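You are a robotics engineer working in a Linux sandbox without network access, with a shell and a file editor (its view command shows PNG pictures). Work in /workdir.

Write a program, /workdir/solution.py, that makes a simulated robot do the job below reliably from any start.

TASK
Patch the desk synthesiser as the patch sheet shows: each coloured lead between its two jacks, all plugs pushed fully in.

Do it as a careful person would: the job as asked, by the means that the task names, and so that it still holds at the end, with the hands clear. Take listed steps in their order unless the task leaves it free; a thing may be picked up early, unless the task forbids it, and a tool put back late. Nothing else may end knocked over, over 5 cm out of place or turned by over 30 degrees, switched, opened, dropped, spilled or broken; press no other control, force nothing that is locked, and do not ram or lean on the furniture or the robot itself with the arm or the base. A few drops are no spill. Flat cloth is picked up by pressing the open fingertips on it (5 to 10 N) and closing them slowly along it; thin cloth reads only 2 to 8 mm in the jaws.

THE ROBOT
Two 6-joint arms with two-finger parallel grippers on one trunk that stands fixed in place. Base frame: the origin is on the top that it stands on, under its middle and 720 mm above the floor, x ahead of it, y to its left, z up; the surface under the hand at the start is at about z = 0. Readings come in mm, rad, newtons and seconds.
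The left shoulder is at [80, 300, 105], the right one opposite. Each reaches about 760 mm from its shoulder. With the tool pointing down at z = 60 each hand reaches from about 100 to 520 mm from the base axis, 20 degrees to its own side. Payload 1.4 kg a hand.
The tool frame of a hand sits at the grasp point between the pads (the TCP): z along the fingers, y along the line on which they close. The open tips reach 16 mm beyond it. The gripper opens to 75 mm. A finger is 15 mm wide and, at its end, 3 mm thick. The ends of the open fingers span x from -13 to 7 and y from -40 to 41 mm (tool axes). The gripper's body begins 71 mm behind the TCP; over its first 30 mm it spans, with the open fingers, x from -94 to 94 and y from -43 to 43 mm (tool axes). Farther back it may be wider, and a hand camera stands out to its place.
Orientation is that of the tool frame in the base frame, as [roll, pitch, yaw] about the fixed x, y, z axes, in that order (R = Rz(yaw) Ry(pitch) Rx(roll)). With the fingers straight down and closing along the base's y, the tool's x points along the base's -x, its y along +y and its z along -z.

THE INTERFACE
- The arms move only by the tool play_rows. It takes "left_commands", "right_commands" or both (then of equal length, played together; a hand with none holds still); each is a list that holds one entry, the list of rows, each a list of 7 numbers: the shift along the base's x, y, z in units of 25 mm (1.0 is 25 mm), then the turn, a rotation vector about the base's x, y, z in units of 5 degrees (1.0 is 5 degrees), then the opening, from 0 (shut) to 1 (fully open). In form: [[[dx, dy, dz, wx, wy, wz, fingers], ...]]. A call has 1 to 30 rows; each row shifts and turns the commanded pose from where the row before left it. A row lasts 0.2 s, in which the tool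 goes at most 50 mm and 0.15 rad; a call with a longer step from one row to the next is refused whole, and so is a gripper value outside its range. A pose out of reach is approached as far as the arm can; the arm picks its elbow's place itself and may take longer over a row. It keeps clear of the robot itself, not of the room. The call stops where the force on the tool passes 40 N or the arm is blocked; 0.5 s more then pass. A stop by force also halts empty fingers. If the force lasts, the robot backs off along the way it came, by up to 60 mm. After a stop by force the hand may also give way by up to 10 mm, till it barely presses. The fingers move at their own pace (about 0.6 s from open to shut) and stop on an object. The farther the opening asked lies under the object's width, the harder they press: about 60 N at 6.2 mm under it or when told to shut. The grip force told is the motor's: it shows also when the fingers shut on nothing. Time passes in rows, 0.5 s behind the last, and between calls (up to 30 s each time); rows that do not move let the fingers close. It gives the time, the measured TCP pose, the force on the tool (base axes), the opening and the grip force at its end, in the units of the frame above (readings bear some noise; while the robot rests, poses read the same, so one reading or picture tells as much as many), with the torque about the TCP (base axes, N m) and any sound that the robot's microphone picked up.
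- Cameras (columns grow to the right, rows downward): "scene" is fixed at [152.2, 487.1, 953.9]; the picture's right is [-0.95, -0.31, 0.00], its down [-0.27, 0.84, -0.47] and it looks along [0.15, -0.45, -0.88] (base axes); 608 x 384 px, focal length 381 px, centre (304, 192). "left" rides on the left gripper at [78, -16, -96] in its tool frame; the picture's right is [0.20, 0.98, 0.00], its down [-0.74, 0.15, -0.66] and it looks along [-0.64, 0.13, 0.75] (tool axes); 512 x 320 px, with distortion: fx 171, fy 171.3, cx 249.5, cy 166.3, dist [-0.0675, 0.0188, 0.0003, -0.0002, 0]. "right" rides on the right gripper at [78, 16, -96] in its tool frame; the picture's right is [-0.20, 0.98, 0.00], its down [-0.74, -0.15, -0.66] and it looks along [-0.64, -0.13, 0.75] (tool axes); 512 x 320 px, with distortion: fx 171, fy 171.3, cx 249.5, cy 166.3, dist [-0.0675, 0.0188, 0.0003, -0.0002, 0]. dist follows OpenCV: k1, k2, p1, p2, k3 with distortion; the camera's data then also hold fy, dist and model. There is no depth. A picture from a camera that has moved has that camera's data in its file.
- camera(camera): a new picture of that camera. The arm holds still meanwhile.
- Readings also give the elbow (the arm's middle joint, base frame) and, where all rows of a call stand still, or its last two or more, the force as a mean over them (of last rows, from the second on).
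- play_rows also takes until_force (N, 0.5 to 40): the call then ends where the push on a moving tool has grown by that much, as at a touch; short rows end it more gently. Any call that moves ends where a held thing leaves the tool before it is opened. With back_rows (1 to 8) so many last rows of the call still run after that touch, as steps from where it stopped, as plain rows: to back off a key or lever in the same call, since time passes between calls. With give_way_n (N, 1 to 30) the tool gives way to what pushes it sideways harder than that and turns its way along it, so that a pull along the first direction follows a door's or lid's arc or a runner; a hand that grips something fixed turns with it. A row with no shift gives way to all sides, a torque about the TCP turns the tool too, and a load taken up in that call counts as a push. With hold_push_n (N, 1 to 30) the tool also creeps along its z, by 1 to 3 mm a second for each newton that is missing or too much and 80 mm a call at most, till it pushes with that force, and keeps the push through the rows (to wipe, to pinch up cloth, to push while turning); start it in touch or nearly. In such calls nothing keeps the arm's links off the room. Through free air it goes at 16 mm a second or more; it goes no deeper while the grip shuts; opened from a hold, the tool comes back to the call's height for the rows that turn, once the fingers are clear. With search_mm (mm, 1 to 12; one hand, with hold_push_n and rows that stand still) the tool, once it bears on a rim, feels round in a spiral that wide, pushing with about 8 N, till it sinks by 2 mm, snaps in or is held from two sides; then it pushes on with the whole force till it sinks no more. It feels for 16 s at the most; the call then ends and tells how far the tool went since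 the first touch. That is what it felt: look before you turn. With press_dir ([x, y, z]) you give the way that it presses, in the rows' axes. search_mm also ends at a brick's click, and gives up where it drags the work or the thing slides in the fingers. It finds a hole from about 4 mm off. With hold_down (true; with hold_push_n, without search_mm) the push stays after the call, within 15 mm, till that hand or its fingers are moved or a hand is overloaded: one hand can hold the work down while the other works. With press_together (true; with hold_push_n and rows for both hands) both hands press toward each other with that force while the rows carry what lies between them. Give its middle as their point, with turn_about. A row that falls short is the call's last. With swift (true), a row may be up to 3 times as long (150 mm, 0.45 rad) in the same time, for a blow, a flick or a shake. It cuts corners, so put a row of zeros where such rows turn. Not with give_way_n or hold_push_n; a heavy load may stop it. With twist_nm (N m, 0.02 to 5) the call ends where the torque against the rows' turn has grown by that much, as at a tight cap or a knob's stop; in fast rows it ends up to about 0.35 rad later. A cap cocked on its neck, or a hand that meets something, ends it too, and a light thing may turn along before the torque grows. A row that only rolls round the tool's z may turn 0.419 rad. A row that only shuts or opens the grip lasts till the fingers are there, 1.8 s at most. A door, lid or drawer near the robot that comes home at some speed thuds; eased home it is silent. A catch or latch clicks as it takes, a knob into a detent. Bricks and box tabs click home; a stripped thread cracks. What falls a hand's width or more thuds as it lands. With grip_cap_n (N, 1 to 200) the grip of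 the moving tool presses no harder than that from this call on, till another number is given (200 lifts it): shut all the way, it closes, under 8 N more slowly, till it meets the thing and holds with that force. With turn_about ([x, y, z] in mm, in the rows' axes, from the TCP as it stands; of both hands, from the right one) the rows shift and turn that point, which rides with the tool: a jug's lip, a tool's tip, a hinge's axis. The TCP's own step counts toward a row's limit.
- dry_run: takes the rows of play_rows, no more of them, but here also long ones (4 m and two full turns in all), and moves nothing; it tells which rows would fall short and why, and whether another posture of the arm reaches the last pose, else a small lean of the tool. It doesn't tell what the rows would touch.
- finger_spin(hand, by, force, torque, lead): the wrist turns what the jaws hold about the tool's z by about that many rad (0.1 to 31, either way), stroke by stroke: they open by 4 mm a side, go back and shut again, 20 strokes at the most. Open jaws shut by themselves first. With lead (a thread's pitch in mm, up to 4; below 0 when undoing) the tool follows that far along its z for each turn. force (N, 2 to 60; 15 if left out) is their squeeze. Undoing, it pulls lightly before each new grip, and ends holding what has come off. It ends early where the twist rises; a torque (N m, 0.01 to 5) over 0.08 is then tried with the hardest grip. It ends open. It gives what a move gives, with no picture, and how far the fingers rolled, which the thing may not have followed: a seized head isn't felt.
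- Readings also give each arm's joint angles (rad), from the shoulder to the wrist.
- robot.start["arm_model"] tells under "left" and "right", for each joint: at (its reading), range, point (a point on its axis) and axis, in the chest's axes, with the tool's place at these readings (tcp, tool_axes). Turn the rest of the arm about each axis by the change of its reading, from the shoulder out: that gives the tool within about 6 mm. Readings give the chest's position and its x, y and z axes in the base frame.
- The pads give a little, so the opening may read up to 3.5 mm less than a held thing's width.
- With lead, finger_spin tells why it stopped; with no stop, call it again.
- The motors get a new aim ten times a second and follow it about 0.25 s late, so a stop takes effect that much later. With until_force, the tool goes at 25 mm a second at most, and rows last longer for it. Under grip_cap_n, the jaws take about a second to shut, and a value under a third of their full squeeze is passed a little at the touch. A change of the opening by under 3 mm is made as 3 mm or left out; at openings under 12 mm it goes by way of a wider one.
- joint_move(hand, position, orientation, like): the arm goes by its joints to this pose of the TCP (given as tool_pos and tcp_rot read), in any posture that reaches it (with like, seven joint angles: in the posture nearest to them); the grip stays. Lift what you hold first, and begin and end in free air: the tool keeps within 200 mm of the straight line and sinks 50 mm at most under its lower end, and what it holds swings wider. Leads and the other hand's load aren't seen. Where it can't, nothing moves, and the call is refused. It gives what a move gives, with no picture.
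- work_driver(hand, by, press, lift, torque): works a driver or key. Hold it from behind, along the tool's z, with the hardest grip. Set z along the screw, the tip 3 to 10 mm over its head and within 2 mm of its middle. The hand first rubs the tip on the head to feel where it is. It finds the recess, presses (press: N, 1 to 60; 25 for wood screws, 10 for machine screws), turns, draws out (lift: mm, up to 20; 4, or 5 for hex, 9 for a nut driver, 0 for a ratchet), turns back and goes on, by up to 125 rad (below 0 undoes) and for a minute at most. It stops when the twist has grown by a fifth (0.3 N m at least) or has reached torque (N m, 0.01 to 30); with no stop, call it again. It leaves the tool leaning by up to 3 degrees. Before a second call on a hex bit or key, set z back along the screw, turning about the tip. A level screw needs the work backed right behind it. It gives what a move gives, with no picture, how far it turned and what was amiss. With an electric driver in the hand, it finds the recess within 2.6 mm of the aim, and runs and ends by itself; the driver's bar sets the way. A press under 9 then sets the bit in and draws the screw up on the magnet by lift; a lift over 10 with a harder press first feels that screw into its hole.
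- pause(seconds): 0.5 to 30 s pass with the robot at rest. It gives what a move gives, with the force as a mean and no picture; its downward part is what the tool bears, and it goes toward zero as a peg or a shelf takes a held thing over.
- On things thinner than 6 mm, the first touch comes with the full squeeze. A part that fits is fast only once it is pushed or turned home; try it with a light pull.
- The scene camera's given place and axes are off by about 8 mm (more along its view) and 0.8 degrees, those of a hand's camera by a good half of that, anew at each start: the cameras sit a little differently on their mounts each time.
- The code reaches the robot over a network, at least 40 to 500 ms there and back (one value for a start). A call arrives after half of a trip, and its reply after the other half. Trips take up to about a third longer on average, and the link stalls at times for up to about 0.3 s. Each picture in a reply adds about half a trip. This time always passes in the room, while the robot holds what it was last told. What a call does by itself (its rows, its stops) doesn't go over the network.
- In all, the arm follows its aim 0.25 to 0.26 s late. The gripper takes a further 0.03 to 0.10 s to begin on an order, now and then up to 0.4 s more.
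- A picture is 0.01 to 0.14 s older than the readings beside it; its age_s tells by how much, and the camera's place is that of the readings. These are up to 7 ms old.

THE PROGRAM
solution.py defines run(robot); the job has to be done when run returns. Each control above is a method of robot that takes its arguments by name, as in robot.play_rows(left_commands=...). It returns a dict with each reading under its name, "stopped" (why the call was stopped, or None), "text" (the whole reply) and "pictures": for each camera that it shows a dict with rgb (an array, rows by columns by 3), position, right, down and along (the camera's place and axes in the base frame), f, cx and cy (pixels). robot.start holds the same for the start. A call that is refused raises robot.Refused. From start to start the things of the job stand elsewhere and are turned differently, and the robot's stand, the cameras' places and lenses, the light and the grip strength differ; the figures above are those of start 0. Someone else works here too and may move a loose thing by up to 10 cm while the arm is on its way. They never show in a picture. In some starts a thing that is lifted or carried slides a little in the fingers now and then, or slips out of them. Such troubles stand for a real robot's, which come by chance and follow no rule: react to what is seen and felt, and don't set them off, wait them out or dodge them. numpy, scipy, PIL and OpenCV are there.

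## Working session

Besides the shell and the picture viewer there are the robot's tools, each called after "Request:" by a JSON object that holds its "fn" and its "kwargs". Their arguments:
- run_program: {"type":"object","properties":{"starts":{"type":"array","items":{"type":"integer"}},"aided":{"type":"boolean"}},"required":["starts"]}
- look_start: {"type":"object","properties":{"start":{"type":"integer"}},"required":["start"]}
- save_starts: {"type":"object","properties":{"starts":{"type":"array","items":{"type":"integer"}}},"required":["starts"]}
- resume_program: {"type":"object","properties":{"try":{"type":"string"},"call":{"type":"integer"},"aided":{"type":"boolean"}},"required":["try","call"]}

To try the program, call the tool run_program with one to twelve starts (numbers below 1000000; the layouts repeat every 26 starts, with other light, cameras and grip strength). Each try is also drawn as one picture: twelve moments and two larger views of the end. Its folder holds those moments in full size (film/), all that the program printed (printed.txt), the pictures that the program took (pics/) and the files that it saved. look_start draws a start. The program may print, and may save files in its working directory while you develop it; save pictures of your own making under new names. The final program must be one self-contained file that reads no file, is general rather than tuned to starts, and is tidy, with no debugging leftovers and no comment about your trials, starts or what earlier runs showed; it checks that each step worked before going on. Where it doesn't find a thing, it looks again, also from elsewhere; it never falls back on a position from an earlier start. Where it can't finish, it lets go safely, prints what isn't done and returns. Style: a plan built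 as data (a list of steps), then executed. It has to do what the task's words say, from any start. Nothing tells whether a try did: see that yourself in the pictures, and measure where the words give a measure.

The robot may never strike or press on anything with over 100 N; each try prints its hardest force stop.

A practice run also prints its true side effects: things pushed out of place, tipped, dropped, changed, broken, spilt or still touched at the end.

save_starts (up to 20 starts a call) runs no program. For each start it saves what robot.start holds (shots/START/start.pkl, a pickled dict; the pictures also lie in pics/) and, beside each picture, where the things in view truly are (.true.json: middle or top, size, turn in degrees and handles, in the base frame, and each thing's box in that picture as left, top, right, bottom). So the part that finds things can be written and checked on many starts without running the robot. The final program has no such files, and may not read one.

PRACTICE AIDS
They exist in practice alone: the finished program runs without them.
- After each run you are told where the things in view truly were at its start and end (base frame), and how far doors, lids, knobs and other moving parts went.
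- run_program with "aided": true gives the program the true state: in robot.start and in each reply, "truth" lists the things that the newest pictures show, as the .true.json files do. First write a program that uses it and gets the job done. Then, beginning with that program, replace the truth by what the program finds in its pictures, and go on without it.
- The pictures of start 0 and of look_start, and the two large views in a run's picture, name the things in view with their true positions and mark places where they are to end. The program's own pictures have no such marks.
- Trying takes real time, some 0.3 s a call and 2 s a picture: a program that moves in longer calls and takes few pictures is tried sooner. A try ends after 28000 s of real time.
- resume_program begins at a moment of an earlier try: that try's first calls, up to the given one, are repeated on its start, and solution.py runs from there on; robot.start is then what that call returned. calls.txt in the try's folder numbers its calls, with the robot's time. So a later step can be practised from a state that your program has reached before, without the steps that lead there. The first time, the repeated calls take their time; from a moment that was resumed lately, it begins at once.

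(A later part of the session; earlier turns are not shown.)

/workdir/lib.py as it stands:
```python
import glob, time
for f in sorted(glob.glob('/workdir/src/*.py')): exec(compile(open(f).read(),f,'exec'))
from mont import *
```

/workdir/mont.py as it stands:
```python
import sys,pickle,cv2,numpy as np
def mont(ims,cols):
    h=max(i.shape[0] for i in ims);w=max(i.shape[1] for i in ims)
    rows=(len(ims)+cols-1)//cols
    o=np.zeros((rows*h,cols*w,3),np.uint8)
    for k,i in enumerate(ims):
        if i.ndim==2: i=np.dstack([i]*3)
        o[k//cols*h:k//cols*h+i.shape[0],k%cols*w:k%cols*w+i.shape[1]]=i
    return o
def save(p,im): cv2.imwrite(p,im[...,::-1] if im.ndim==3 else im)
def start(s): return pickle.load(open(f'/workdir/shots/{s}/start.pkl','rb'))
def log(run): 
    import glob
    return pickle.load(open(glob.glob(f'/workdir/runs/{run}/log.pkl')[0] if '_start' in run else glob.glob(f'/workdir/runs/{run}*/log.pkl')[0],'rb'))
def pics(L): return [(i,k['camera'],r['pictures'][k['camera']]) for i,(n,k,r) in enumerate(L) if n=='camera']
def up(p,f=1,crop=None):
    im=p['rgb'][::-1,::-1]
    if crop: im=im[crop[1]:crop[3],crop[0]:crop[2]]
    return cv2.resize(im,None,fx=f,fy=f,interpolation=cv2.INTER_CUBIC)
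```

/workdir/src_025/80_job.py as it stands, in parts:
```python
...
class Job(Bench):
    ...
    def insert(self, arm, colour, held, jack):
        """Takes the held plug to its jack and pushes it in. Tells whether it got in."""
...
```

```bash
cd /workdir; cat src/60_arm.py src/00_head.py; cat exp/devlog.py
```

```text
# ---------------------------------------------------------------- moving an arm

class Trouble(Exception):
    """A step did not work."""


# What the readings may be off by (mm, rad).
ERROR_SPREAD = np.r_[0.012, 0.015, 0.015, 0.05, 0.05, 0.05,  # each joint's zero
                     [0.004] * 3, [0.01] * 3,                # its sag per N m
                     4, 4, 7, [0.008] * 3,                   # the camera's place on the hand
                     10, 4, 3, 0.008, 0.015, 0.001,          # the arm's foot
                     3, 2, 3]                                # the hand's place on the wrist

Sighting = namedtuple("Sighting", "view joints camera")


class Arm:
    """One arm with its hand and camera. Poses are true poses, as far as the calibration knows them."""

    def __init__(self, robot, side):
        start = robot.start
        self.robot, self.side = robot, side
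        self.outward = 1 if side == "left" else -1
        self.chain = Chain(start["arm_model"][side], pose(np.array(start["chest axes"]).T, start["chest position"]))
        self.errors = np.zeros(len(ERROR_SPREAD))
        self.tips, self.fits = [], []
        self.take(start)
        self.aim, self.slack = self.reading, np.eye(4)
        self.fingers = min(self.opening, FULL_OPENING)
        self.told_mount = inverse(self.reading) @ View(start["pictures"][side]).told

    def take(self, reply):
        side = self.side
        self.reading = pose(Rotation.from_euler("xyz", reply[f"{side}_tcp_rot"]).as_matrix(), reply[f"{side}_tool_pos"])
        self.joints = self.joints_at(self.reading, np.array(reply[f"{side}_joint angles"])[self.chain.used])
        self.opening, self.clock = reply[f"{side}_opening"], reply["clock"]
        self.force = np.array(reply[f"{side}_wrist_force"], float)

    def joints_at(self, reading, guess):
        joints = self.chain.solve(reading, guess)
        return guess if joints is None else joints

    def joint_errors(self, joints):
        return self.errors[:6] + self.errors[6:12] * self.chain.weight(joints)

    def true_pose(self, joints):
        return self.foot @ self.chain.forward(joints + self.joint_errors(joints)) @ pose(None, self.errors[24:])

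    @property
    def foot(self):
        return pose(None, self.chain.points[0]) @ nudge(self.errors[18:24]) @ pose(None, -self.chain.points[0])

    @property
    def mount(self):
        return self.told_mount @ nudge(self.errors[12:18])

    @property
    def holds_plug(self):
        return 9 < self.opening < 13

    @property
    def tool(self):
        return self.true_pose(self.joints)

    def joints_for(self, goal):
        """The joint readings at which the tool truly has the given pose, or None."""
        guess = self.chain.rest.copy()
        bearing = heading_of(carry(goal, (0, 0, -130)) - self.chain.points[0])
        guess[0], guess[5] = math.radians(-bearing), math.radians(wrap(bearing + 90 - heading_of(goal[:3, 1])))
        joints = self.chain.solve(inverse(self.foot) @ goal @ pose(None, -self.errors[24:]), guess)
        return None if joints is None else joints - self.joint_errors(joints - self.joint_errors(joints))

    def foot_distances(self, point):
        """How far (mm) a point is from the upright axis of this arm's foot, and from that of its twin."""
        x, y, _ = self.chain.points[0]
        return np.hypot(point[0] - x, point[1] - np.array([y, -y]))

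    def reaches(self, *goals):
        """Whether the poses leave room in the joints, and between the hand and the arms' feet or the trunk."""
        for goal in goals:
            camera, tcp = carry(goal, [self.told_mount[:3, 3], (0, 0, 0)])
            at_foot = any(point[2] < self.chain.points[0][2] + above and np.any(self.foot_distances(point) < gaps)
                          for point, above, gaps in ((camera, 135, (104, 66)), (tcp, 40, (122, 122))))
            if at_foot or math.hypot(*camera[:2]) < 110 or self.chain.room(self.joints_for(goal)) < 0.1:
                return False
        return True

    def reading_for(self, goal):
        joints = self.joints_for(goal)
        if self.chain.room(joints) < 0:
            raise Trouble(f"the {self.side} hand can't reach {np.round(goal[:3, 3])}")
        return self.chain.forward(joints)

    def play(self, aims):
        """Leads the commanded pose through the given ones, a row each. Gives the sounds heard."""
        heard = ""
        for first in range(0, len(aims), 30):
            path = [self.aim] + aims[first:first + 30]
            rows = [[*((aim[:3, 3] - last[:3, 3]) / 25).tolist(), *(np.degrees(turn_between(last, aim)) / 5).tolist(),
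                     float(self.fingers / FULL_OPENING)] for last, aim in zip(path, path[1:])]
            try:
                reply = self.robot.play_rows(**{f"{self.side}_commands": [rows]})
            except self.robot.Refused as refusal:
                raise Trouble(f"a move of the {self.side} arm was refused: {refusal}") from refusal
            self.take(reply)
            stop = reply["stopped"] or next((key for key in reply if "out of reach" in key), None)
            if stop:
                self.take(self.robot.pause(seconds=1.0))
                self.aim = self.reading
                raise Trouble(f"the {self.side} arm was stopped: {stop}")
            self.aim = path[-1]
            heard += str(reply.get("heard") or "")
        return heard

    def lead_through(self, aims, step):
        """Plays straight stretches from aim to aim, at the given length (mm) a row."""
        path = [self.aim]
        for aim in aims:
            last = path[-1]
            shift, turn = aim[:3, 3] - last[:3, 3], turn_between(last, aim)
            count = max(1, math.ceil(np.linalg.norm(shift) / step), math.ceil(np.linalg.norm(turn) / 0.12))
            path += [pose(cv2.Rodrigues(turn * part)[0] @ last[:3, :3], last[:3, 3] + shift * part)
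                     for part in np.arange(1, count + 1) / count]
        return self.play(path[1:] + path[-1:] * 2)

    def travel(self, *goals, step=35):
        """Goes through free air by way of the given poses. Wide turns go the way round that the joints allow."""
        aims, joints = [self.aim], self.joints
        for goal in goals:
            aim, joints, before = self.reading_for(goal), self.joints_for(goal), joints
            if np.linalg.norm(turn_between(aims[-1], aim)) > 1.2:
                aims.append(pose(self.chain.forward((before + joints) / 2)[:3, :3], (aims[-1] + aim)[:3, 3] / 2))
            aims.append(aim)
        self.lead_through(aims[1:], step)
        if apart(self.aim, self.reading) > 22:
            self.relax()
            raise Trouble(f"the {self.side} arm fell short of {np.round(goals[-1][:3, 3])}")

    def relax(self):
        """Takes the command back to where the hand is, so that it presses on nothing."""
        if apart(self.aim, self.reading) > 15:
            self.lead_through([self.reading], 10)
        if apart(self.aim, self.reading) > 15:
            self.aim = self.reading

    def shift(self, goal, step=8):
        """Moves the command by what the tool lacks to the goal."""
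        self.lead_through([self.reading_for(goal) @ inverse(self.reading) @ self.aim], step)

    def pressing(self, goal, force, at):
        """The command, beyond the goal, at which the soft joints rest at the goal and put a force through a point."""
        joints = self.joints_for(goal)
        if joints is None:
            raise Trouble(f"the {self.side} hand can't press there")
        return self.chain.forward(joints + self.chain.torques(joints, force, at) / JOINT_STIFFNESS) @ self.slack

    def note_slack(self):
        """Remembers how far the hand rests from its command, so that pressing starts without a jump."""
        self.slack = inverse(self.reading) @ self.aim
        return self.slack

    def grip(self, opening):
        self.fingers = opening
        self.play([self.aim] * 2)

    def look(self):
        view = View(self.robot.camera(camera=self.side)["pictures"][self.side])
        return Sighting(view, self.joints, self.tool @ self.mount)


def calibrate(arms, panel):
    """Fits the arms' errors to their views of the panel and of their fingertips.

    Gives the panel's pose and the largest misfit of a view (in units of its expected scatter).
    """
    scatter = np.diag(np.repeat([0.7, 0.004], 3) ** 2)
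    views = [(arm, joints, inverse(fit.camera),
              np.linalg.inv(np.linalg.cholesky(np.linalg.inv(fit.information + np.eye(6) * 1e-4) + scatter)))
             for arm in arms for joints, fit in arm.fits]
    spread = np.r_[100, 100, 0.3, np.tile(ERROR_SPREAD, len(arms))]

    def placed(values):
        return panel @ nudge([values[0], values[1], 0, 0, 0, values[2]])

    def misfit(scaled):
        values = scaled * spread
        for arm, errors in zip(arms, np.split(values[3:], len(arms))):
            arm.errors = errors
        to_panel = inverse(placed(values))
        parts = [whiten @ twist_of(seen @ to_panel @ arm.true_pose(joints) @ arm.mount)
                 for arm, joints, seen, whiten in views]
        for arm in arms:
            for view, point, pixel in arm.tips:
                off = (view.project(carry(inverse(arm.mount), point)) - pixel) / 0.4
                parts.append(off / (1 + off @ off / 9) ** 0.4)
        return np.concatenate(parts + [scaled])

    best = least_squares(misfit, np.r_[0, 0, 0, np.concatenate([arm.errors for arm in arms])] / spread,
                         method="lm", ftol=1e-3).x
    worst = np.linalg.norm(misfit(best)[:6 * len(views)].reshape(-1, 6), axis=1).max(initial=0)
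    return placed(best * spread), worst
"""Patches the desk synthesiser as its patch sheet shows."""

import math
from collections import Counter, namedtuple
from functools import lru_cache
from itertools import product

import cv2
import numpy as np
from PIL import Image, ImageDraw, ImageFont
from scipy import ndimage
from scipy.optimize import least_squares, minimize
from scipy.spatial.transform import Rotation
import pickle as _pickle, time as _time, traceback as _tb
class _Log:
    def __init__(s,robot):
        s._r=robot; s.start=robot.start; s.Refused=robot.Refused; s.log=[('start',{},robot.start)]
    def __getattr__(s,name):
        def f(**k):
            r=getattr(s._r,name)(**k); s.log.append((name,k,r)); return r
        return f
_LOG=None
_OUT=[]
def dbg(*a): _OUT.append(' '.join(str(y) for y in ['[%d]'%(len(_LOG.log)-1)]+[np.round(x,2) if isinstance(x,(np.ndarray,float,np.floating)) else x for x in a]))
_print=print
def print(*a):
    dbg('PRINT',*a); _print(*a)
def note(kind,**k): _LOG.log[-1][2].setdefault('notes',[]).append((kind,k))
_run=run
def run(robot):
    global _LOG
    np.set_printoptions(linewidth=200,suppress=True)
    _LOG=_Log(robot); t=_time.time()
    try: _run(_LOG)
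    except Exception: _tb.print_exc(file=__import__('sys').stdout)
    finally:
        open('dbg.txt','w').write('\n'.join(_OUT)+'\n'); _pickle.dump(_LOG.log,open('log.pkl','wb')); print('calls',len(_LOG.log),'real %.0f s'%(_time.time()-t),'cpu %.0f'%_time.process_time())
```

```bash
cd /workdir; sed -n 1,400p runs/025_start112/dbg.txt | awk 'NR<=170' | cut -c1-220; cat runs/025_start112/printed.txt | head -40
```

```text
[0] STEP park the left arm
[2] STEP park the right arm
[4] STEP measure the left fingers
[9] STEP measure the left arm
[11] left cal 0.95 0.23 [356.78   6.02   0.     0.     0.     2.87]
[13] left cal 0.77 1.11 [348.92   7.1    0.     0.     0.     2.59]
[15] left cal 0.83 1.1 [348.41   7.1    0.     0.     0.     2.52]
[17] left cal 0.77 1.11 [348.89   5.25   0.     0.     0.     2.3 ]
[19] left cal 0.98 1.66 [346.53   5.54   0.     0.     0.     1.5 ]
[19] STEP measure the right fingers
[26] STEP measure the right arm
[28] right cal 0.93 1.68 [356.63   7.92   0.     0.     0.     1.9 ]
[30] right cal 0.78 1.67 [354.85   7.72   0.     0.     0.     1.87]
[32] right cal 0.77 1.66 [354.81   7.83   0.     0.     0.     1.93]
[34] right cal 0.74 1.67 [355.81   9.05   0.     0.     0.     2.03]
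[36] right cal 0.98 1.66 [355.79   8.91   0.     0.     0.     2.12]
[36] STEP read the sheet
[36] sheet 0.74 ryrbubugyogo
[36] sheet 0.75 ryrbubugyogo
[36] STEP look over the desk
[39] right sees y0.96/0.00+0(319,-293,1) o0.88/0.00+0(358,-405,6) o0.88/0.00+0(363,-444,6) g0.94/0.00+0(507,-259,-21) y0.94/0.02+0(317,-253,2) g0.93/0.00+0(491,-296,-22)
[41] right sees g0.96/0.00+0(508,-261,-22) g0.95/0.00+0(493,-298,-22)
[45] left sees r0.96/0.01+0(498,360,1) r0.95/0.04+0(496,400,2) b0.95/0.00+0(372,318,0) b0.95/0.00+0(372,278,-1)
[45] STEP yellow lead into ENVELOPE GATE
[45] take yellow [ 317.75 -253.92] 2.19 right (False, 28, 0, 0, 28.0) -0.05 8
[49] right sees y0.97/0.00+0(319,-292,1) y0.95/0.15+0(317,-252,2)
[52] touch -0.73 [-3.1 -0.3 10.2]
[52] down [ 0.63  0.87 -0.72] -0.73
[58] hold [-0.13  0.09] 0.97 10.3
[59] aimed -9 [0. 0.] [-11.11  -1.37  -2.69]
[60] aimed -6 [0. 0.] [-6.18  1.4   0.47]
[61] aimed -3 [0. 0.] [-3.37 -0.73 -0.41]
[62] aimed 0.5 [0. 0.] [ 0.84 -0.41  0.15]
[63] press [15 16] [16.91 -3.07  1.53] [-7.1  0.4  1.7] snap
[64] press [18.91 13.  ] [16.8  -3.07  0.91] [-8.2 -0.5  3.2] 
[65] press [14.1  0. ] [14.21 -0.82 -0.  ] [-0.1  1.   1.5] 
[68] seating 8 [ 0.65 -0.16] 0.96
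[68] STEP yellow lead into SEQUENCER GATE
[70] right sees y0.95/0.00+0(319,-292,-43)
[70] take yellow [ 319.75 -292.2 ] -43.79 right (False, 28, 0, 0, 28.0) 0.13 1
[72] right sees y0.97/0.00+0(318,-291,-43)
[75] touch -0.81 [-1.5  0.6  8.2]
[75] down [-0.32  0.14 -0.81] -0.81
[81] hold [0.22 0.16] 0.96 10.3
[82] aimed -9 [0. 0.] [-9.22 -1.24 -1.14]
[83] aimed -6 [0. 0.] [-6.77  0.37 -0.59]
[84] aimed -3 [0. 0.] [-5.01  1.17  0.08]
[85] aimed 0.5 [0. 0.] [ 1.28 -0.32  0.32]
[86] press [15 16] [19.18 -5.03 -0.87] [-6.7 -0.1  0.1] snap
[87] press [21.18 13.  ] [19.44 -5.34 -1.66] [-10.    1.2   2. ] 
[88] press [16.74  0.  ] [15.79 -2.5  -1.5 ] [-0.5 -0.4  0.3] 
[91] seating 1 [ 0.81 -0.23] 0.96
[91] STEP blue lead into OSCILLATOR RAMP
[96] left sees b0.95/0.00+0(371,318,0) b0.94/0.00+0(372,277,-1)
[96] take blue [372.07 278.  ] -1.19 left (False, 28, 0, 0, 28.0) -0.28 3
[98] left sees b0.94/0.00+0(371,319,0) b0.93/0.00+0(370,278,0)
[101] touch -0.14 [-2.2 -0.4 10.5]
[101] down [ 0.46  0.41 -0.08] -0.14
[107] hold [ 1.06 -0.11] 0.94 10.7
[108] aimed -9 [0. 0.] [-8.98 -0.31  0.07]
[109] aimed -6 [0. 0.] [-7.73  0.62 -1.33]
[110] aimed -3 [0. 0.] [-2.45  1.02 -0.86]
[111] aimed 0.5 [0. 0.] [ 0.97 -1.03  0.43]
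[112] press [15 16] [17.92  3.96  1.56] [-6.5 -1.2  0.3] snap
[113] press [19.92 13.  ] [18.13  4.14  0.73] [-10.    1.3   1.9] 
[114] press [15.43  0.  ] [14.84  1.01  0.08] [ 0.4 -0.5  0.7] 
[117] seating 3 [0.07 0.1 ] 0.94
[117] STEP blue lead into FILTER IN
[119] left sees b0.95/0.00+0(352,310,39)
[119] take blue [352.97 310.81] 39.3 left (False, 28, 0, 0, 28.0) -0.31 5
[121] left sees b0.93/0.00+0(351,310,40)
[124] touch -0.1 [-2.2 -0.2  7.6]
[124] down [ 0.61 -0.76 -0.07] -0.1
[130] hold [ 0.42 -0.3 ] 0.92 10.7
[131] aimed -9 [0. 0.] [-9.48 -0.36 -0.2 ]
[132] aimed -6 [0. 0.] [-8.09  1.31 -2.  ]
[133] aimed -3 [0. 0.] [-2.56  1.16 -0.48]
[134] aimed 0.5 [0. 0.] [ 1.35 -0.4   0.44]
[135] press [15 16] [18.04  4.4   2.16] [-8.3 -1.1  1.7] snap
[136] press [20.04 13.  ] [18.09  4.58  1.52] [-9.1 -1.   3.4] 
[137] press [15.39  0.  ] [14.96  1.28  1.02] [ 0.4 -0.8  1.9] 
[140] seating 5 [0.4  0.36] 0.93
[140] STEP green lead into AMPLIFIER IN
[145] right sees g0.96/0.00+0(508,-258,-21) g0.95/0.00+0(493,-295,-21)
[145] take green [ 493.38 -295.96] -21.94 right (False, 28, 0, 0, 28.0) 0.31 10
[147] right sees g0.95/0.00+0(507,-259,-21) g0.95/0.00+0(492,-296,-21)
[150] touch -0.17 [-0.8 -0.2  5.8]
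[150] down [ 0.29 -0.23 -0.16] -0.17
[156] hold [1.12 0.37] 0.94 10.3
[157] aimed -9 [0. 0.] [-9.27 -0.57  0.24]
[158] aimed -6 [0. 0.] [-8.49 -0.64 -2.55]
[159] aimed -3 [0. 0.] [-2.5   0.62  0.16]
[160] aimed 0.5 [0. 0.] [-0.07 -0.13 -0.97]
[161] press [15 16] [22.81 -4.45  1.7 ] [-4.5 -0.9 -2.9] snap
[162] press [24.81 13.  ] [23.25 -4.82  0.92] [-8.4  0.3  3.2] 
[163] press [20.55  0.  ] [20.03 -1.69  0.09] [ 1.9  1.1 -0.2] 
[166] seating 10 [1.02 0.36] 0.92
[166] STEP green lead into FILTER OUT
[168] right sees g0.95/0.00+0(517,-254,-18)
[168] take green [ 517.38 -254.73] -18.71 right (False, 21, 12, 0, 28.0) 1.26 7
[170] right sees g0.96/0.00+0(516,-252,-18)
[173] touch -0.66 [ 0.1 -1.4  4.4]
[173] down [ 0.01  0.18 -0.66] -0.66
[177] PRINT green lead into FILTER OUT: the right arm fell short of [312. -41. 105.]
[177] STEP green lead into FILTER OUT
[183] left sees g0.90/0.03+0(319,-52,143)
[187] right sees g0.81/0.71-6(319,-40,167) g0.81/0.86+0(352,-129,0)
[189] right sees g0.71/0.52+0(345,-171,-113)
[193] left sees g0.91/0.02+0(318,-52,143)
[197] right sees g0.83/0.00+0(256,-120,179) g0.76/1.45+0(357,-109,0) g0.71/1.84+6(325,-27,-168) g0.67/1.07+0(336,-159,-36)
[197] take green [319.04 -52.36] 143.5 right (True, 28, 0, 0, 28.0) 7.21 None
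[199] right sees g0.84/0.01+0(319,-53,139)
[200] touch 25.88 [-0.7  1.2  6.4]
[200] PRINT green lead into FILTER OUT: something is in the right fingers' way
[200] STEP green lead into FILTER OUT
[204] right sees g0.81/0.76+6(317,-43,170)
[206] right sees
[208] right sees g0.84/0.00+0(257,-121,178) g0.76/1.40+0(359,-110,1) g0.71/1.74+6(325,-30,-166) g0.68/1.01-6(336,-161,-37)
[212] left sees g0.92/0.05+0(316,-53,147)
[212] drag green [316.02 -53.56] 147.35 at [ 338.66 -186.16] 83.35 right (False, 2, -20, 0, 15.0) [-68.19  50.74   0.  ] to [293.21 -36.59] 77.04 10.32
[216] stretch [ 335.85 -184.96] 107.35 0.94 0.1 0 True
[217] touch 47.67 [-12.7  -0.2  23.6]
[217] PRINT green lead into FILTER OUT: something is in the right fingers' way
[217] STEP orange lead into AMPLIFIER LEVEL
[222] right sees o0.87/0.00+0(358,-406,6) o0.86/0.00+0(363,-445,5)
[222] take orange [ 358.81 -406.02] 6.56 right (False, 28, 0, 0, 28.0) -0.4 11
[224] right sees o0.89/0.00+0(358,-405,7) o0.89/0.00+0(363,-445,6)
[227] touch -0.22 [-1.8  1.7  8.4]
[227] down [ 0.06 -0.78 -0.22] -0.22
[231] panel moved [-9.06  6.27 -0.94 -0.    0.   -0.05] 0.44
[233] hold [-0.05  0.21] 0.97 10.7
[234] aimed -9 [0. 0.] [-9.2   0.83  0.76]
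[235] aimed -6 [0. 0.] [-7.37 -1.62 -2.85]
[236] aimed -3 [0. 0.] [-2.62  1.   -0.02]
[237] aimed 0.5 [0. 0.] [-1.39 -1.2  -0.29]
[238] aimed 1.5 [0. 0.] [ 1.1  -0.48 -0.26]
[239] press [15 16] [29.77 -5.94  2.53] [-1.9 -1.3 -3.6] 
[240] panel weak 0.31 5
[240] panel moved [11.48 -7.15  1.48 -0.   -0.01  0.04] 0.31
[240] stuck [ 9.79 -0.01  0.62] 9.0
[241] press [27.07  0.  ] [27.9  -4.8   0.31] [-1.2 -1.2  1.3] 
[245] seating 11 [ 5.68 -0.04] 0.96
[252] panel weak 0.32 5
[252] gripped 10.7 [-2.37 -0.   11.38] [-2.24  0.   12.82]
[253] press [10.32 15.  ] [18.18 -2.96  1.29] [-5.2 -0.3  0.4] 
[254] press [20.18 18.  ] [32.49 -6.7   2.09] [-5.1 -2.3 -1.2] 
[255] press [29.79  0.  ] [29.74 -4.26  0.29] [-1.4 -1.7 -0.1] 
[258] panel moved [ 7.56 -5.11 -0.13 -0.01  0.    0.06] 0.5
[258] seating 11 [3.95 0.5 ] 0.96
[266] panel weak 0.32 5
[266] gripped 10.7 [-2.   -0.   11.37] [-2.24  0.   12.82]
[267] press [12.05 15.  ] [19.36 -2.89  1.12] [-6.3 -1.2  0.2] 
[268] press [16.66  0.  ] [14.73 -1.18 -0.29] [-1.6 -0.2  1.3] 
[271] seating 11 [6.39 0.25] 0.95
[278] panel weak 0.33 5
[278] gripped 10.7 [-3.88 -0.   10.64] [-2.24  0.   12.82]
[279] press [ 3.61 -8.  ] [-27.    -4.84 -16.39] [-0.3 -0.6  0.7] 
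[280] press [-12.   0.] [-12.09  -2.27  -1.7 ] [ 0.7 -0.1  0.4] 
[285] hold [-0.    0.09] 0.95 10.7
[286] aimed -9 [0. 0.] [-9.42  0.55 -0.1 ]
[287] aimed -6 [0. 0.] [-7.95 -2.04 -3.  ]
[288] aimed -3 [0. 0.] [-2.97 -0.11  0.11]
[289] aimed 0.5 [0. 0.] [ 0.06 -0.13  0.49]
[290] press [15 16] [29.06 -4.92  2.43] [-3.  -1.3 -2.7] 
[291] panel weak 0.31 5
[291] panel moved [14.48 -8.77  1.15 -0.01 -0.01  0.06] 0.31
[291] stuck [ 9.84 -0.03  0.53] 9.0
[292] press [26.36  0.  ] [26.66 -3.43  0.2 ] [-2.  -0.8  0.6] 
[296] seating 11 [3.73 0.38] 0.96
[303] panel weak 0.32 5
green lead into FILTER OUT: the right arm fell short of [312. -41. 105.]
green lead into FILTER OUT: something is in the right fingers' way
green lead into FILTER OUT: something is in the right fingers' way
orange lead into AMPLIFIER LEVEL: the right arm was stopped: stopped in row 14 (right hand): the arm was blocked; the commanded pose is now the measured one
orange lead into AMPLIFIER LEVEL: the orange plug didn't go into AMPLIFIER LEVEL
orange lead into AMPLIFIER LEVEL: the right arm was stopped: stopped in row 13 (right hand): the arm was blocked; the commanded pose is now the measured one
green lead into FILTER OUT: no hand can take the green plug
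green lead into FILTER OUT: no hand can take the green plug
green lead into FILTER OUT: no hand can take the green plug
orange lead into AMPLIFIER LEVEL: the right arm was stopped: stopped in row 15 (right hand): the arm was blocked; the commanded pose is now the measured one
orange lead into AMPLIFIER LEVEL: the right arm was stopped: stopped in row 14 (right hand): the arm was blocked; the commanded pose is now the measured one
orange lead into AMPLIFIER LEVEL: the right arm was stopped: stopped in row 14 (right hand): the arm was blocked; the commanded pose is now the measured one
green lead into FILTER OUT: no hand can take the green plug
green lead into FILTER OUT: no hand can take the green plug
green lead into FILTER OUT: no hand can take the green plug
orange lead into AMPLIFIER LEVEL: the right arm was stopped: stopped in row 14 (right hand): the arm was blocked; the commanded pose is now the measured one
orange lead into AMPLIFIER LEVEL: the right arm was stopped: stopped in row 14 (right hand): the arm was blocked; the commanded pose is now the measured one
orange lead into AMPLIFIER LEVEL: the right arm was stopped: stopped in row 13 (right hand): the arm was blocked; the commanded pose is now the measured one
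green lead into FILTER OUT: no hand can take the green plug
green lead into FILTER OUT: no hand can take the green plug
green lead into FILTER OUT: no hand can take the green plug
orange lead into AMPLIFIER LEVEL: the right arm was stopped: stopped in row 14 (right hand): the arm was blocked; the commanded pose is now the measured one
orange lead into AMPLIFIER LEVEL: the right arm was stopped: stopped in row 13 (right hand): the arm was blocked; the commanded pose is now the measured one
orange lead into AMPLIFIER LEVEL: the right arm was stopped: stopped in row 14 (right hand): the arm was blocked; the commanded pose is now the measured one
green lead into FILTER OUT: no hand can take the green plug
green lead into FILTER OUT: no hand can take the green plug
green lead into FILTER OUT: no hand can take the green plug
orange lead into AMPLIFIER LEVEL: the right arm was stopped: stopped in row 13 (right hand): the arm was blocked; the commanded pose is now the measured one
orange lead into AMPLIFIER LEVEL: the right arm was stopped: stopped in row 14 (right hand): the arm was blocked; the commanded pose is now the measured one
orange lead into AMPLIFIER LEVEL: the right arm was stopped: stopped in row 14 (right hand): the arm was blocked; the commanded pose is now the measured one
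green lead into FILTER OUT: no hand can take the green plug
green lead into FILTER OUT: no hand can take the green plug
green lead into FILTER OUT: no hand can take the green plug
orange lead into AMPLIFIER LEVEL: the right arm was stopped: stopped in row 14 (right hand): the arm was blocked; the commanded pose is now the measured one
orange lead into AMPLIFIER LEVEL: the right arm was stopped: stopped in row 13 (right hand): the arm was blocked; the commanded pose is now the measured one
orange lead into AMPLIFIER LEVEL: the right arm was stopped: stopped in row 13 (right hand): the arm was blocked; the commanded pose is now the measured one
Not done: green lead into FILTER OUT; orange lead into AMPLIFIER LEVEL
calls 1182 real 5218 s cpu 417
```

```bash
cd /workdir; cat exp/tr.py; python3 exp/tr.py 025_start112 green,desk 130 260 | cut -c1-250 | head -70; ls runs/025_start112; ls runs/025_start112/film
```

```text
import sys; sys.path.insert(0,'/workdir')
from lib import *
L=log(sys.argv[1]); cols=sys.argv[2].split(',')
for i in range(int(sys.argv[3]),int(sys.argv[4])+1):
    n,k,r=L[i]
    side=k.get('camera') or list(k)[0].split('_')[0]
    print(i,n[:3],r.get(side+'_wrist_force'),r.get('heard') or '',*[(t['name'][0],*t['centre'],t['yaw'],t.get('tilt')) for t in r.get('truth') or [] if ('plug' in t['name'] or 'synth' in t['name']) and t['name'].split()[0] in cols])
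130 cam None  ('g', 522.0, -267.0, 6.0, -113.0, 90) ('g', 506.0, -304.0, 6.0, -113.0, 90) ('d', 440.0, 6.0, 36.0, -89.0, 0)
131 pla [-0.3, 0.1, 0.6]  ('g', 522.0, -267.0, 6.0, -113.0, 90) ('g', 506.0, -304.0, 6.0, -113.0, 90) ('d', 440.0, 6.0, 36.0, -89.0, 0)
132 pla [-0.3, 1.1, 0.6]  ('g', 522.0, -267.0, 6.0, -113.0, 90) ('g', 506.0, -304.0, 6.0, -113.0, 90) ('d', 440.0, 6.0, 36.0, -89.0, 0)
133 pla [-0.9, 1.0, -0.1]  ('g', 522.0, -267.0, 6.0, -113.0, 90) ('g', 506.0, -304.0, 6.0, -113.0, 90) ('d', 440.0, 6.0, 36.0, -89.0, 0)
134 pla [-2.2, 0.5, 0.2]  ('g', 522.0, -267.0, 6.0, -113.0, 90) ('g', 506.0, -304.0, 6.0, -113.0, 90) ('d', 440.0, 6.0, 36.0, -89.0, 0)
135 pla [-8.3, -1.1, 1.7] snap ('g', 522.0, -267.0, 6.0, -113.0, 90) ('g', 506.0, -304.0, 6.0, -113.0, 90) ('d', 440.0, 6.0, 36.0, -89.0, 0)
136 pla [-9.1, -1.0, 3.4]  ('g', 522.0, -267.0, 6.0, -113.0, 90) ('g', 506.0, -304.0, 6.0, -113.0, 90) ('d', 440.0, 6.0, 36.0, -89.0, 0)
137 pla [0.4, -0.8, 1.9]  ('g', 522.0, -267.0, 6.0, -113.0, 90) ('g', 506.0, -304.0, 6.0, -113.0, 90) ('d', 440.0, 6.0, 36.0, -89.0, 0)
138 pla [-0.2, -0.2, 0.7]  ('g', 522.0, -267.0, 6.0, -113.0, 90) ('g', 506.0, -304.0, 6.0, -113.0, 90) ('d', 440.0, 6.0, 36.0, -89.0, 0)
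139 pla [-0.6, 0.0, -1.8]  ('g', 522.0, -267.0, 6.0, -113.0, 90) ('g', 506.0, -304.0, 6.0, -113.0, 90) ('d', 440.0, 6.0, 36.0, -89.0, 0)
140 cam None  ('g', 522.0, -267.0, 6.0, -113.0, 90) ('g', 506.0, -304.0, 6.0, -113.0, 90) ('d', 440.0, 6.0, 36.0, -89.0, 0)
141 pla [0.4, -1.0, -0.1]  ('g', 522.0, -267.0, 6.0, -113.0, 90) ('g', 506.0, -304.0, 6.0, -113.0, 90) ('d', 440.0, 6.0, 36.0, -89.0, 0)
142 pla [0.2, -0.7, -0.9]  ('g', 522.0, -267.0, 6.0, -113.0, 90) ('g', 506.0, -304.0, 6.0, -113.0, 90)
143 pla [0.2, -0.1, 0.7]  ('g', 522.0, -267.0, 6.0, -113.0, 90) ('g', 506.0, -304.0, 6.0, -113.0, 90)
144 pla [-1.7, -0.4, -1.3]  ('g', 522.0, -267.0, 6.0, -113.0, 90) ('g', 506.0, -304.0, 6.0, -113.0, 90)
145 cam None  ('g', 522.0, -267.0, 6.0, -113.0, 90) ('g', 506.0, -304.0, 6.0, -113.0, 90)
146 pla [1.1, 0.5, 0.9]  ('g', 522.0, -267.0, 6.0, -113.0, 90) ('g', 506.0, -304.0, 6.0, -113.0, 90)
147 cam None  ('g', 522.0, -267.0, 6.0, -113.0, 90) ('g', 506.0, -304.0, 6.0, -113.0, 90)
148 pla [0.3, -0.1, 0.6]  ('g', 522.0, -267.0, 6.0, -113.0, 90) ('g', 506.0, -304.0, 6.0, -113.0, 90)
149 pla [0.6, 0.4, 0.3]  ('g', 522.0, -267.0, 6.0, -113.0, 90) ('g', 506.0, -304.0, 6.0, -113.0, 90)
150 pla [-0.8, -0.2, 5.8]  ('g', 522.0, -267.0, 6.0, -113.0, 90) ('g', 506.0, -304.0, 6.0, -113.0, 90)
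151 pla [0.4, -0.4, 1.5]  ('g', 522.0, -267.0, 6.0, -113.0, 90) ('g', 507.0, -305.0, 7.0, -113.0, 91)
152 pla [0.0, -0.5, -0.2]  ('g', 522.0, -267.0, 6.0, -113.0, 90) ('g', 498.0, -305.0, 46.0, -113.0, 90)
153 pla [-1.0, -0.7, -1.1]  ('g', 524.0, -261.0, 6.0, -113.0, 90) ('g', 339.0, -146.0, 96.0, -89.0, 91) ('d', 440.0, 6.0, 36.0, -89.0, 0)
154 cam None  ('g', 524.0, -261.0, 6.0, -113.0, 90) ('g', 339.0, -146.0, 96.0, -89.0, 91) ('d', 440.0, 6.0, 36.0, -89.0, 0)
155 pla [0.7, -0.3, 0.3]  ('g', 524.0, -261.0, 6.0, -113.0, 90) ('g', 341.0, -144.0, 32.0, -89.0, 91) ('d', 440.0, 6.0, 36.0, -89.0, 0)
156 cam None  ('g', 524.0, -261.0, 6.0, -113.0, 90) ('g', 341.0, -144.0, 32.0, -89.0, 91) ('d', 440.0, 6.0, 36.0, -89.0, 0)
157 pla [-0.7, -1.0, -0.1]  ('g', 524.0, -261.0, 6.0, -113.0, 90) ('g', 340.0, -141.0, 30.0, -89.0, 91) ('d', 440.0, 6.0, 36.0, -89.0, 0)
158 pla [-1.6, -1.5, -0.7]  ('g', 524.0, -261.0, 6.0, -113.0, 90) ('g', 341.0, -141.0, 27.0, -89.0, 91) ('d', 440.0, 6.0, 36.0, -89.0, 0)
159 pla [-2.0, -0.9, 0.2]  ('g', 524.0, -260.0, 6.0, -113.0, 90) ('g', 346.0, -138.0, 30.0, -89.0, 91) ('d', 440.0, 6.0, 36.0, -89.0, 0)
160 pla [-1.3, -1.3, 0.6]  ('g', 524.0, -260.0, 6.0, -113.0, 90) ('g', 349.0, -139.0, 29.0, -88.0, 91) ('d', 440.0, 6.0, 36.0, -89.0, 0)
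161 pla [-4.5, -0.9, -2.9] snap ('g', 531.0, -260.0, 6.0, 71.0, 90) ('g', 369.0, -142.0, 29.0, -89.0, 92) ('d', 443.0, 5.0, 36.0, -88.0, 0)
162 pla [-8.4, 0.3, 3.2]  ('g', 531.0, -260.0, 6.0, 72.0, 90) ('g', 370.0, -142.0, 30.0, -88.0, 90) ('d', 443.0, 5.0, 36.0, -88.0, 0)
163 pla [1.9, 1.1, -0.2]  ('g', 531.0, -260.0, 6.0, 75.0, 90) ('g', 370.0, -142.0, 30.0, -88.0, 90) ('d', 442.0, 5.0, 36.0, -88.0, 0)
164 pla [0.8, 0.3, 0.1]  ('g', 531.0, -260.0, 6.0, 77.0, 90) ('g', 370.0, -142.0, 30.0, -88.0, 90) ('d', 442.0, 5.0, 36.0, -88.0, 0)
165 pla [0.9, -1.1, -0.3]  ('g', 531.0, -260.0, 6.0, 77.0, 90) ('g', 370.0, -142.0, 30.0, -88.0, 90) ('d', 442.0, 5.0, 36.0, -88.0, 0)
166 cam None  ('g', 531.0, -260.0, 6.0, 77.0, 90) ('g', 370.0, -142.0, 30.0, -88.0, 90) ('d', 442.0, 5.0, 36.0, -88.0, 0)
167 pla [-2.1, 0.2, -0.8]  ('g', 531.0, -260.0, 6.0, 77.0, 90) ('g', 370.0, -142.0, 30.0, -88.0, 90)
168 cam None  ('g', 531.0, -260.0, 6.0, 77.0, 90) ('g', 370.0, -142.0, 30.0, -88.0, 90)
169 pla [0.8, 0.3, 1.0]  ('g', 531.0, -260.0, 6.0, 77.0, 90) ('g', 370.0, -142.0, 30.0, -88.0, 90) ('d', 442.0, 5.0, 36.0, -88.0, 0)
170 cam None  ('g', 531.0, -260.0, 6.0, 77.0, 90) ('g', 370.0, -142.0, 30.0, -88.0, 90) ('d', 442.0, 5.0, 36.0, -88.0, 0)
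171 pla [-1.4, -0.3, 0.5]  ('g', 531.0, -260.0, 6.0, 77.0, 90) ('g', 370.0, -142.0, 30.0, -88.0, 90) ('d', 442.0, 5.0, 36.0, -88.0, 0)
172 pla [-0.6, -0.3, 1.2]  ('g', 531.0, -260.0, 6.0, 77.0, 90) ('g', 370.0, -142.0, 30.0, -88.0, 90) ('d', 442.0, 5.0, 36.0, -88.0, 0)
173 pla [0.1, -1.4, 4.4]  ('g', 531.0, -260.0, 6.0, 77.0, 90) ('g', 370.0, -142.0, 30.0, -88.0, 90) ('d', 442.0, 5.0, 36.0, -88.0, 0)
174 pla [0.2, 0.0, 3.3]  ('g', 531.0, -260.0, 6.0, -113.0, 90) ('g', 370.0, -142.0, 30.0, -88.0, 90) ('d', 442.0, 5.0, 36.0, -88.0, 0)
175 pla [-0.9, 0.1, -1.0]  ('g', 521.0, -260.0, 44.0, -60.0, 89) ('g', 370.0, -142.0, 30.0, -88.0, 90) ('d', 442.0, 5.0, 36.0, -88.0, 0)
176 pla [-0.8, -6.4, -3.0]  ('g', 340.0, -75.0, 88.0, 93.0, 91) ('g', 348.0, -134.0, 30.0, -91.0, 90) ('d', 431.0, 8.0, 36.0, -91.0, 0)
177 pla [0.7, 0.7, -0.3]  ('g', 340.0, -80.0, 87.0, 92.0, 90) ('g', 348.0, -134.0, 30.0, -91.0, 90) ('d', 430.0, 8.0, 36.0, -91.0, 0)
178 pla [0.8, 1.4, -0.4]  ('g', 327.0, -50.0, 17.0, 40.0, 51) ('g', 348.0, -134.0, 30.0, -91.0, 90) ('d', 431.0, 8.0, 36.0, -91.0, 0)
179 pla [-1.2, 0.2, -0.7]  ('g', 327.0, -50.0, 17.0, 40.0, 51) ('g', 348.0, -134.0, 30.0, -91.0, 90) ('d', 431.0, 8.0, 36.0, -91.0, 0)
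180 pla [0.1, 0.1, -1.0]  ('g', 327.0, -50.0, 17.0, 40.0, 51) ('g', 348.0, -134.0, 30.0, -91.0, 90)
181 pla [0.2, 0.5, 1.3]  ('g', 327.0, -50.0, 17.0, 40.0, 51) ('g', 348.0, -134.0, 30.0, -91.0, 90)
182 pla [-1.2, 2.6, -0.8]  ('g', 327.0, -50.0, 17.0, 40.0, 51) ('g', 348.0, -134.0, 30.0, -91.0, 90) ('d', 431.0, 8.0, 36.0, -91.0, 0)
183 cam None  ('g', 327.0, -50.0, 17.0, 40.0, 51) ('g', 348.0, -134.0, 30.0, -91.0, 90) ('d', 431.0, 8.0, 36.0, -91.0, 0)
184 pla [0.4, 0.1, -0.6]  ('g', 327.0, -50.0, 17.0, 40.0, 51) ('g', 348.0, -134.0, 30.0, -91.0, 90)
185 pla [-1.5, 1.4, -1.3]  ('g', 327.0, -50.0, 17.0, 40.0, 51) ('g', 348.0, -134.0, 30.0, -91.0, 90)
186 pla [-1.2, -1.1, -2.2]  ('g', 327.0, -50.0, 17.0, 40.0, 51) ('g', 348.0, -134.0, 30.0, -91.0, 90) ('d', 431.0, 8.0, 36.0, -91.0, 0)
187 cam None  ('g', 327.0, -50.0, 17.0, 40.0, 51) ('g', 348.0, -134.0, 30.0, -91.0, 90) ('d', 431.0, 8.0, 36.0, -91.0, 0)
188 pla [0.9, 1.4, 0.0]  ('g', 327.0, -50.0, 17.0, 40.0, 51) ('g', 348.0, -134.0, 30.0, -91.0, 90) ('d', 431.0, 8.0, 36.0, -91.0, 0)
189 cam None  ('g', 327.0, -50.0, 17.0, 40.0, 51) ('g', 348.0, -134.0, 30.0, -91.0, 90) ('d', 431.0, 8.0, 36.0, -91.0, 0)
190 pla [-0.2, -0.1, -0.8]  ('g', 327.0, -50.0, 17.0, 40.0, 51) ('g', 348.0, -134.0, 30.0, -91.0, 90)
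191 pla [0.0, 1.1, 0.5]  ('g', 327.0, -50.0, 17.0, 40.0, 51) ('g', 348.0, -134.0, 30.0, -91.0, 90)
192 pla [0.1, 1.3, -1.0]  ('g', 327.0, -50.0, 17.0, 40.0, 51) ('g', 348.0, -134.0, 30.0, -91.0, 90) ('d', 431.0, 8.0, 36.0, -91.0, 0)
193 cam None  ('g', 327.0, -50.0, 17.0, 40.0, 51) ('g', 348.0, -134.0, 30.0, -91.0, 90) ('d', 431.0, 8.0, 36.0, -91.0, 0)
194 pla [0.4, 0.0, 0.5]  ('g', 327.0, -50.0, 17.0, 40.0, 51) ('g', 348.0, -134.0, 30.0, -91.0, 90)
195 pla [-0.2, -0.2, 0.4]  ('g', 327.0, -50.0, 17.0, 40.0, 51) ('g', 348.0, -134.0, 30.0, -91.0, 90)
196 pla [0.4, -0.9, -0.1]  ('g', 327.0, -50.0, 17.0, 40.0, 51) ('g', 348.0, -134.0, 30.0, -91.0, 90)
197 cam None  ('g', 327.0, -50.0, 17.0, 40.0, 51) ('g', 348.0, -134.0, 30.0, -91.0, 90)
198 pla [0.2, 0.3, 1.0]  ('g', 327.0, -50.0, 17.0, 40.0, 51) ('g', 348.0, -134.0, 30.0, -91.0, 90) ('d', 431.0, 8.0, 36.0, -91.0, 0)
199 cam None  ('g', 327.0, -50.0, 17.0, 40.0, 51) ('g', 348.0, -134.0, 30.0, -91.0, 90) ('d', 431.0, 8.0, 36.0, -91.0, 0)
calls.txt
dbg.txt
film
film.png
log.pkl
pics
printed.txt
solution.py
00_0s.png
01_55s.png
02_136s.png
03_278s.png
04_424s.png
05_665s.png
06_923s.png
07_1141s.png
08_1410s.png
09_1935s.png
10_2380s.png
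11_2896s.png
```

```bash
cd /workdir; cat exp/multi.py | head -50; python3 exp/multi.py 2 all 025_start112:145,168,170,183,187,189
```

```text
import sys; sys.path.insert(0,'/workdir')
from lib import *
# multi.py zoom crop run:i,i run:i
f=float(sys.argv[1]); crop={'all':None,'mid':(136,60,376,260),'tip':(196,90,316,210),'wide':(76,60,436,320)}[sys.argv[2]]
ims=[]
for a in sys.argv[3:]:
    run,idx=a.split(':'); L=log(run)
    for i in map(int,idx.split(',')):
        while L[i][0]!='camera': i-=1
        n,k,r=L[i]
        im=np.ascontiguousarray(up(r['pictures'][k['camera']],f,crop)); im=(255*(im/255.)**0.7).astype(np.uint8)
        cv2.putText(im,'%s:%d'%(run.split('start')[-1],i),(4,14),0,0.5,(255,255,0),1); ims.append(im)
save('tmp/a.png',mont(ims,max(1,min(len(ims),1540//ims[0].shape[1]))))
```

View /workdir/tmp/a.png

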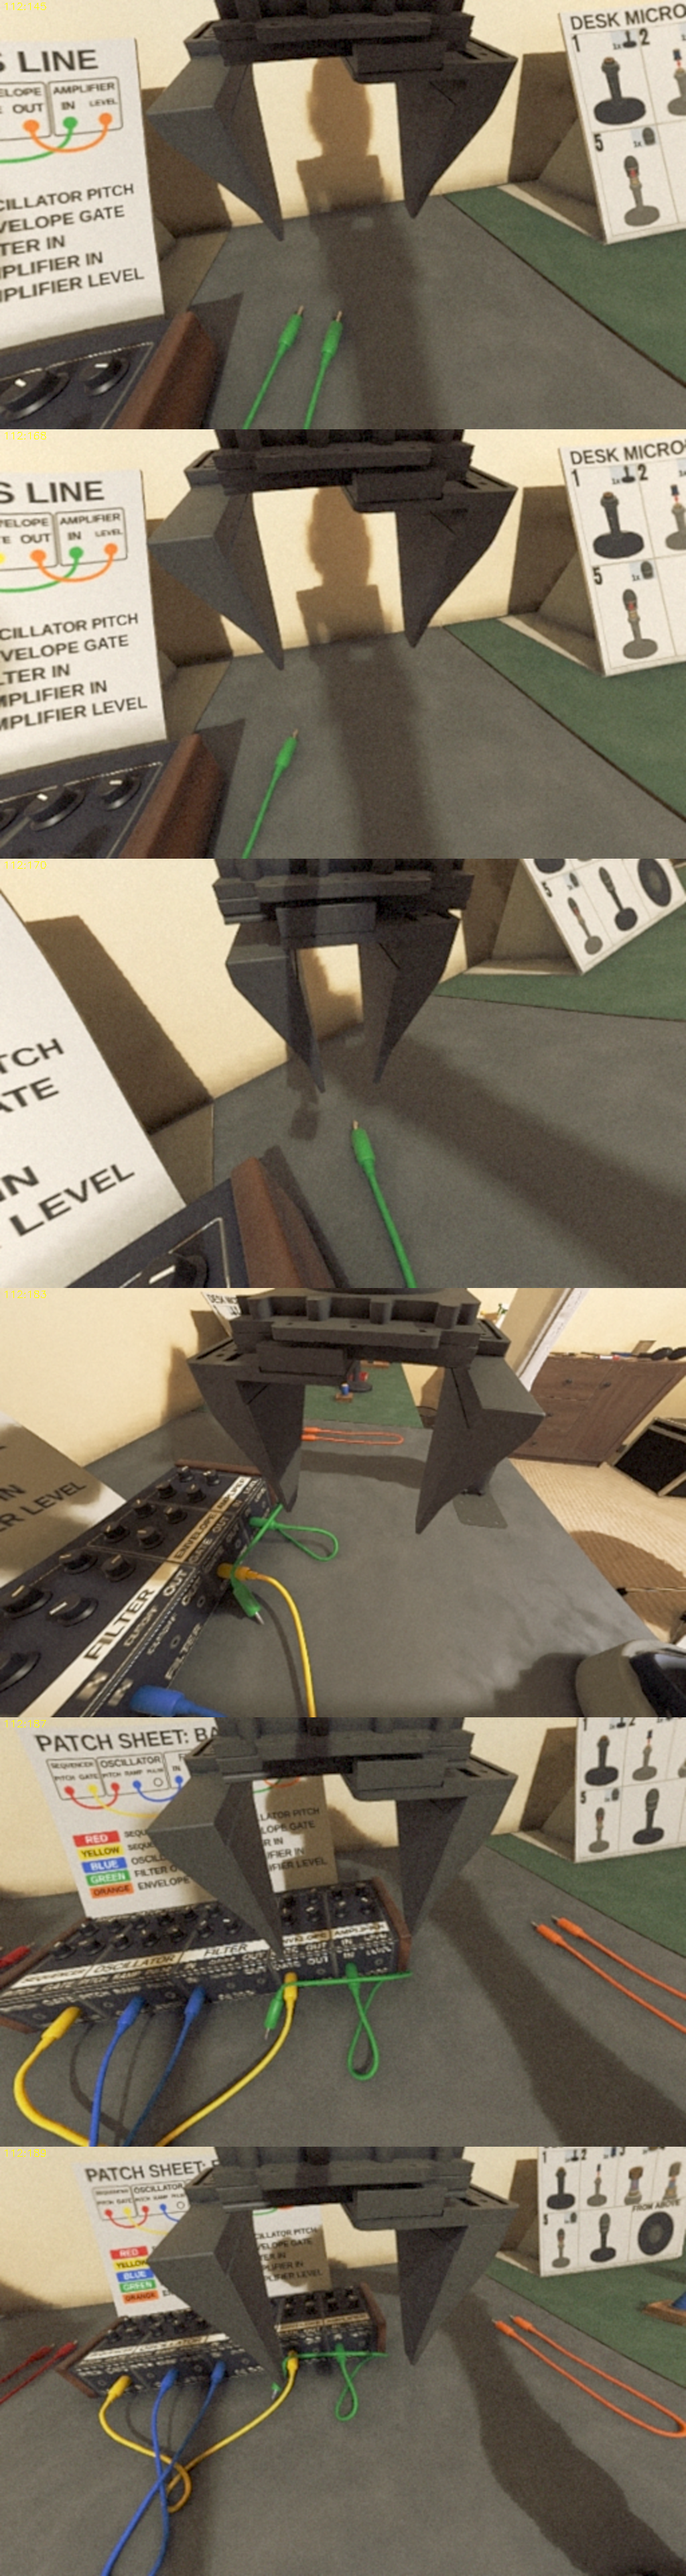

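```bash
cd /workdir; python3 - <<'P'
import sys; sys.path.insert(0,'/workdir')
from lib import *
L=log('025_start112')
ims=[]
for i,crop in ((154,(136,120,436,320)),(166,(136,120,436,320)),(187,(176,150,356,310)),(197,(136,120,436,320)),(231,(136,120,436,320)),(245,(136,120,436,320))):
    while L[i][0]!='camera': i-=1
    n,k,r=L[i]
    f=750/(crop[2]-crop[0])
    im=np.ascontiguousarray(up(r['pictures'][k['camera']],f,crop)); im=(255*(im/255.)**0.6).astype(np.uint8)
    im=cv2.resize(im,(750,500))
    cv2.putText(im,'%d'%(i),(4,14),0,0.5,(255,255,0),1); ims.append(im)
save('tmp/a.png',mont(ims,2))
P
```

```text
(no output)
```

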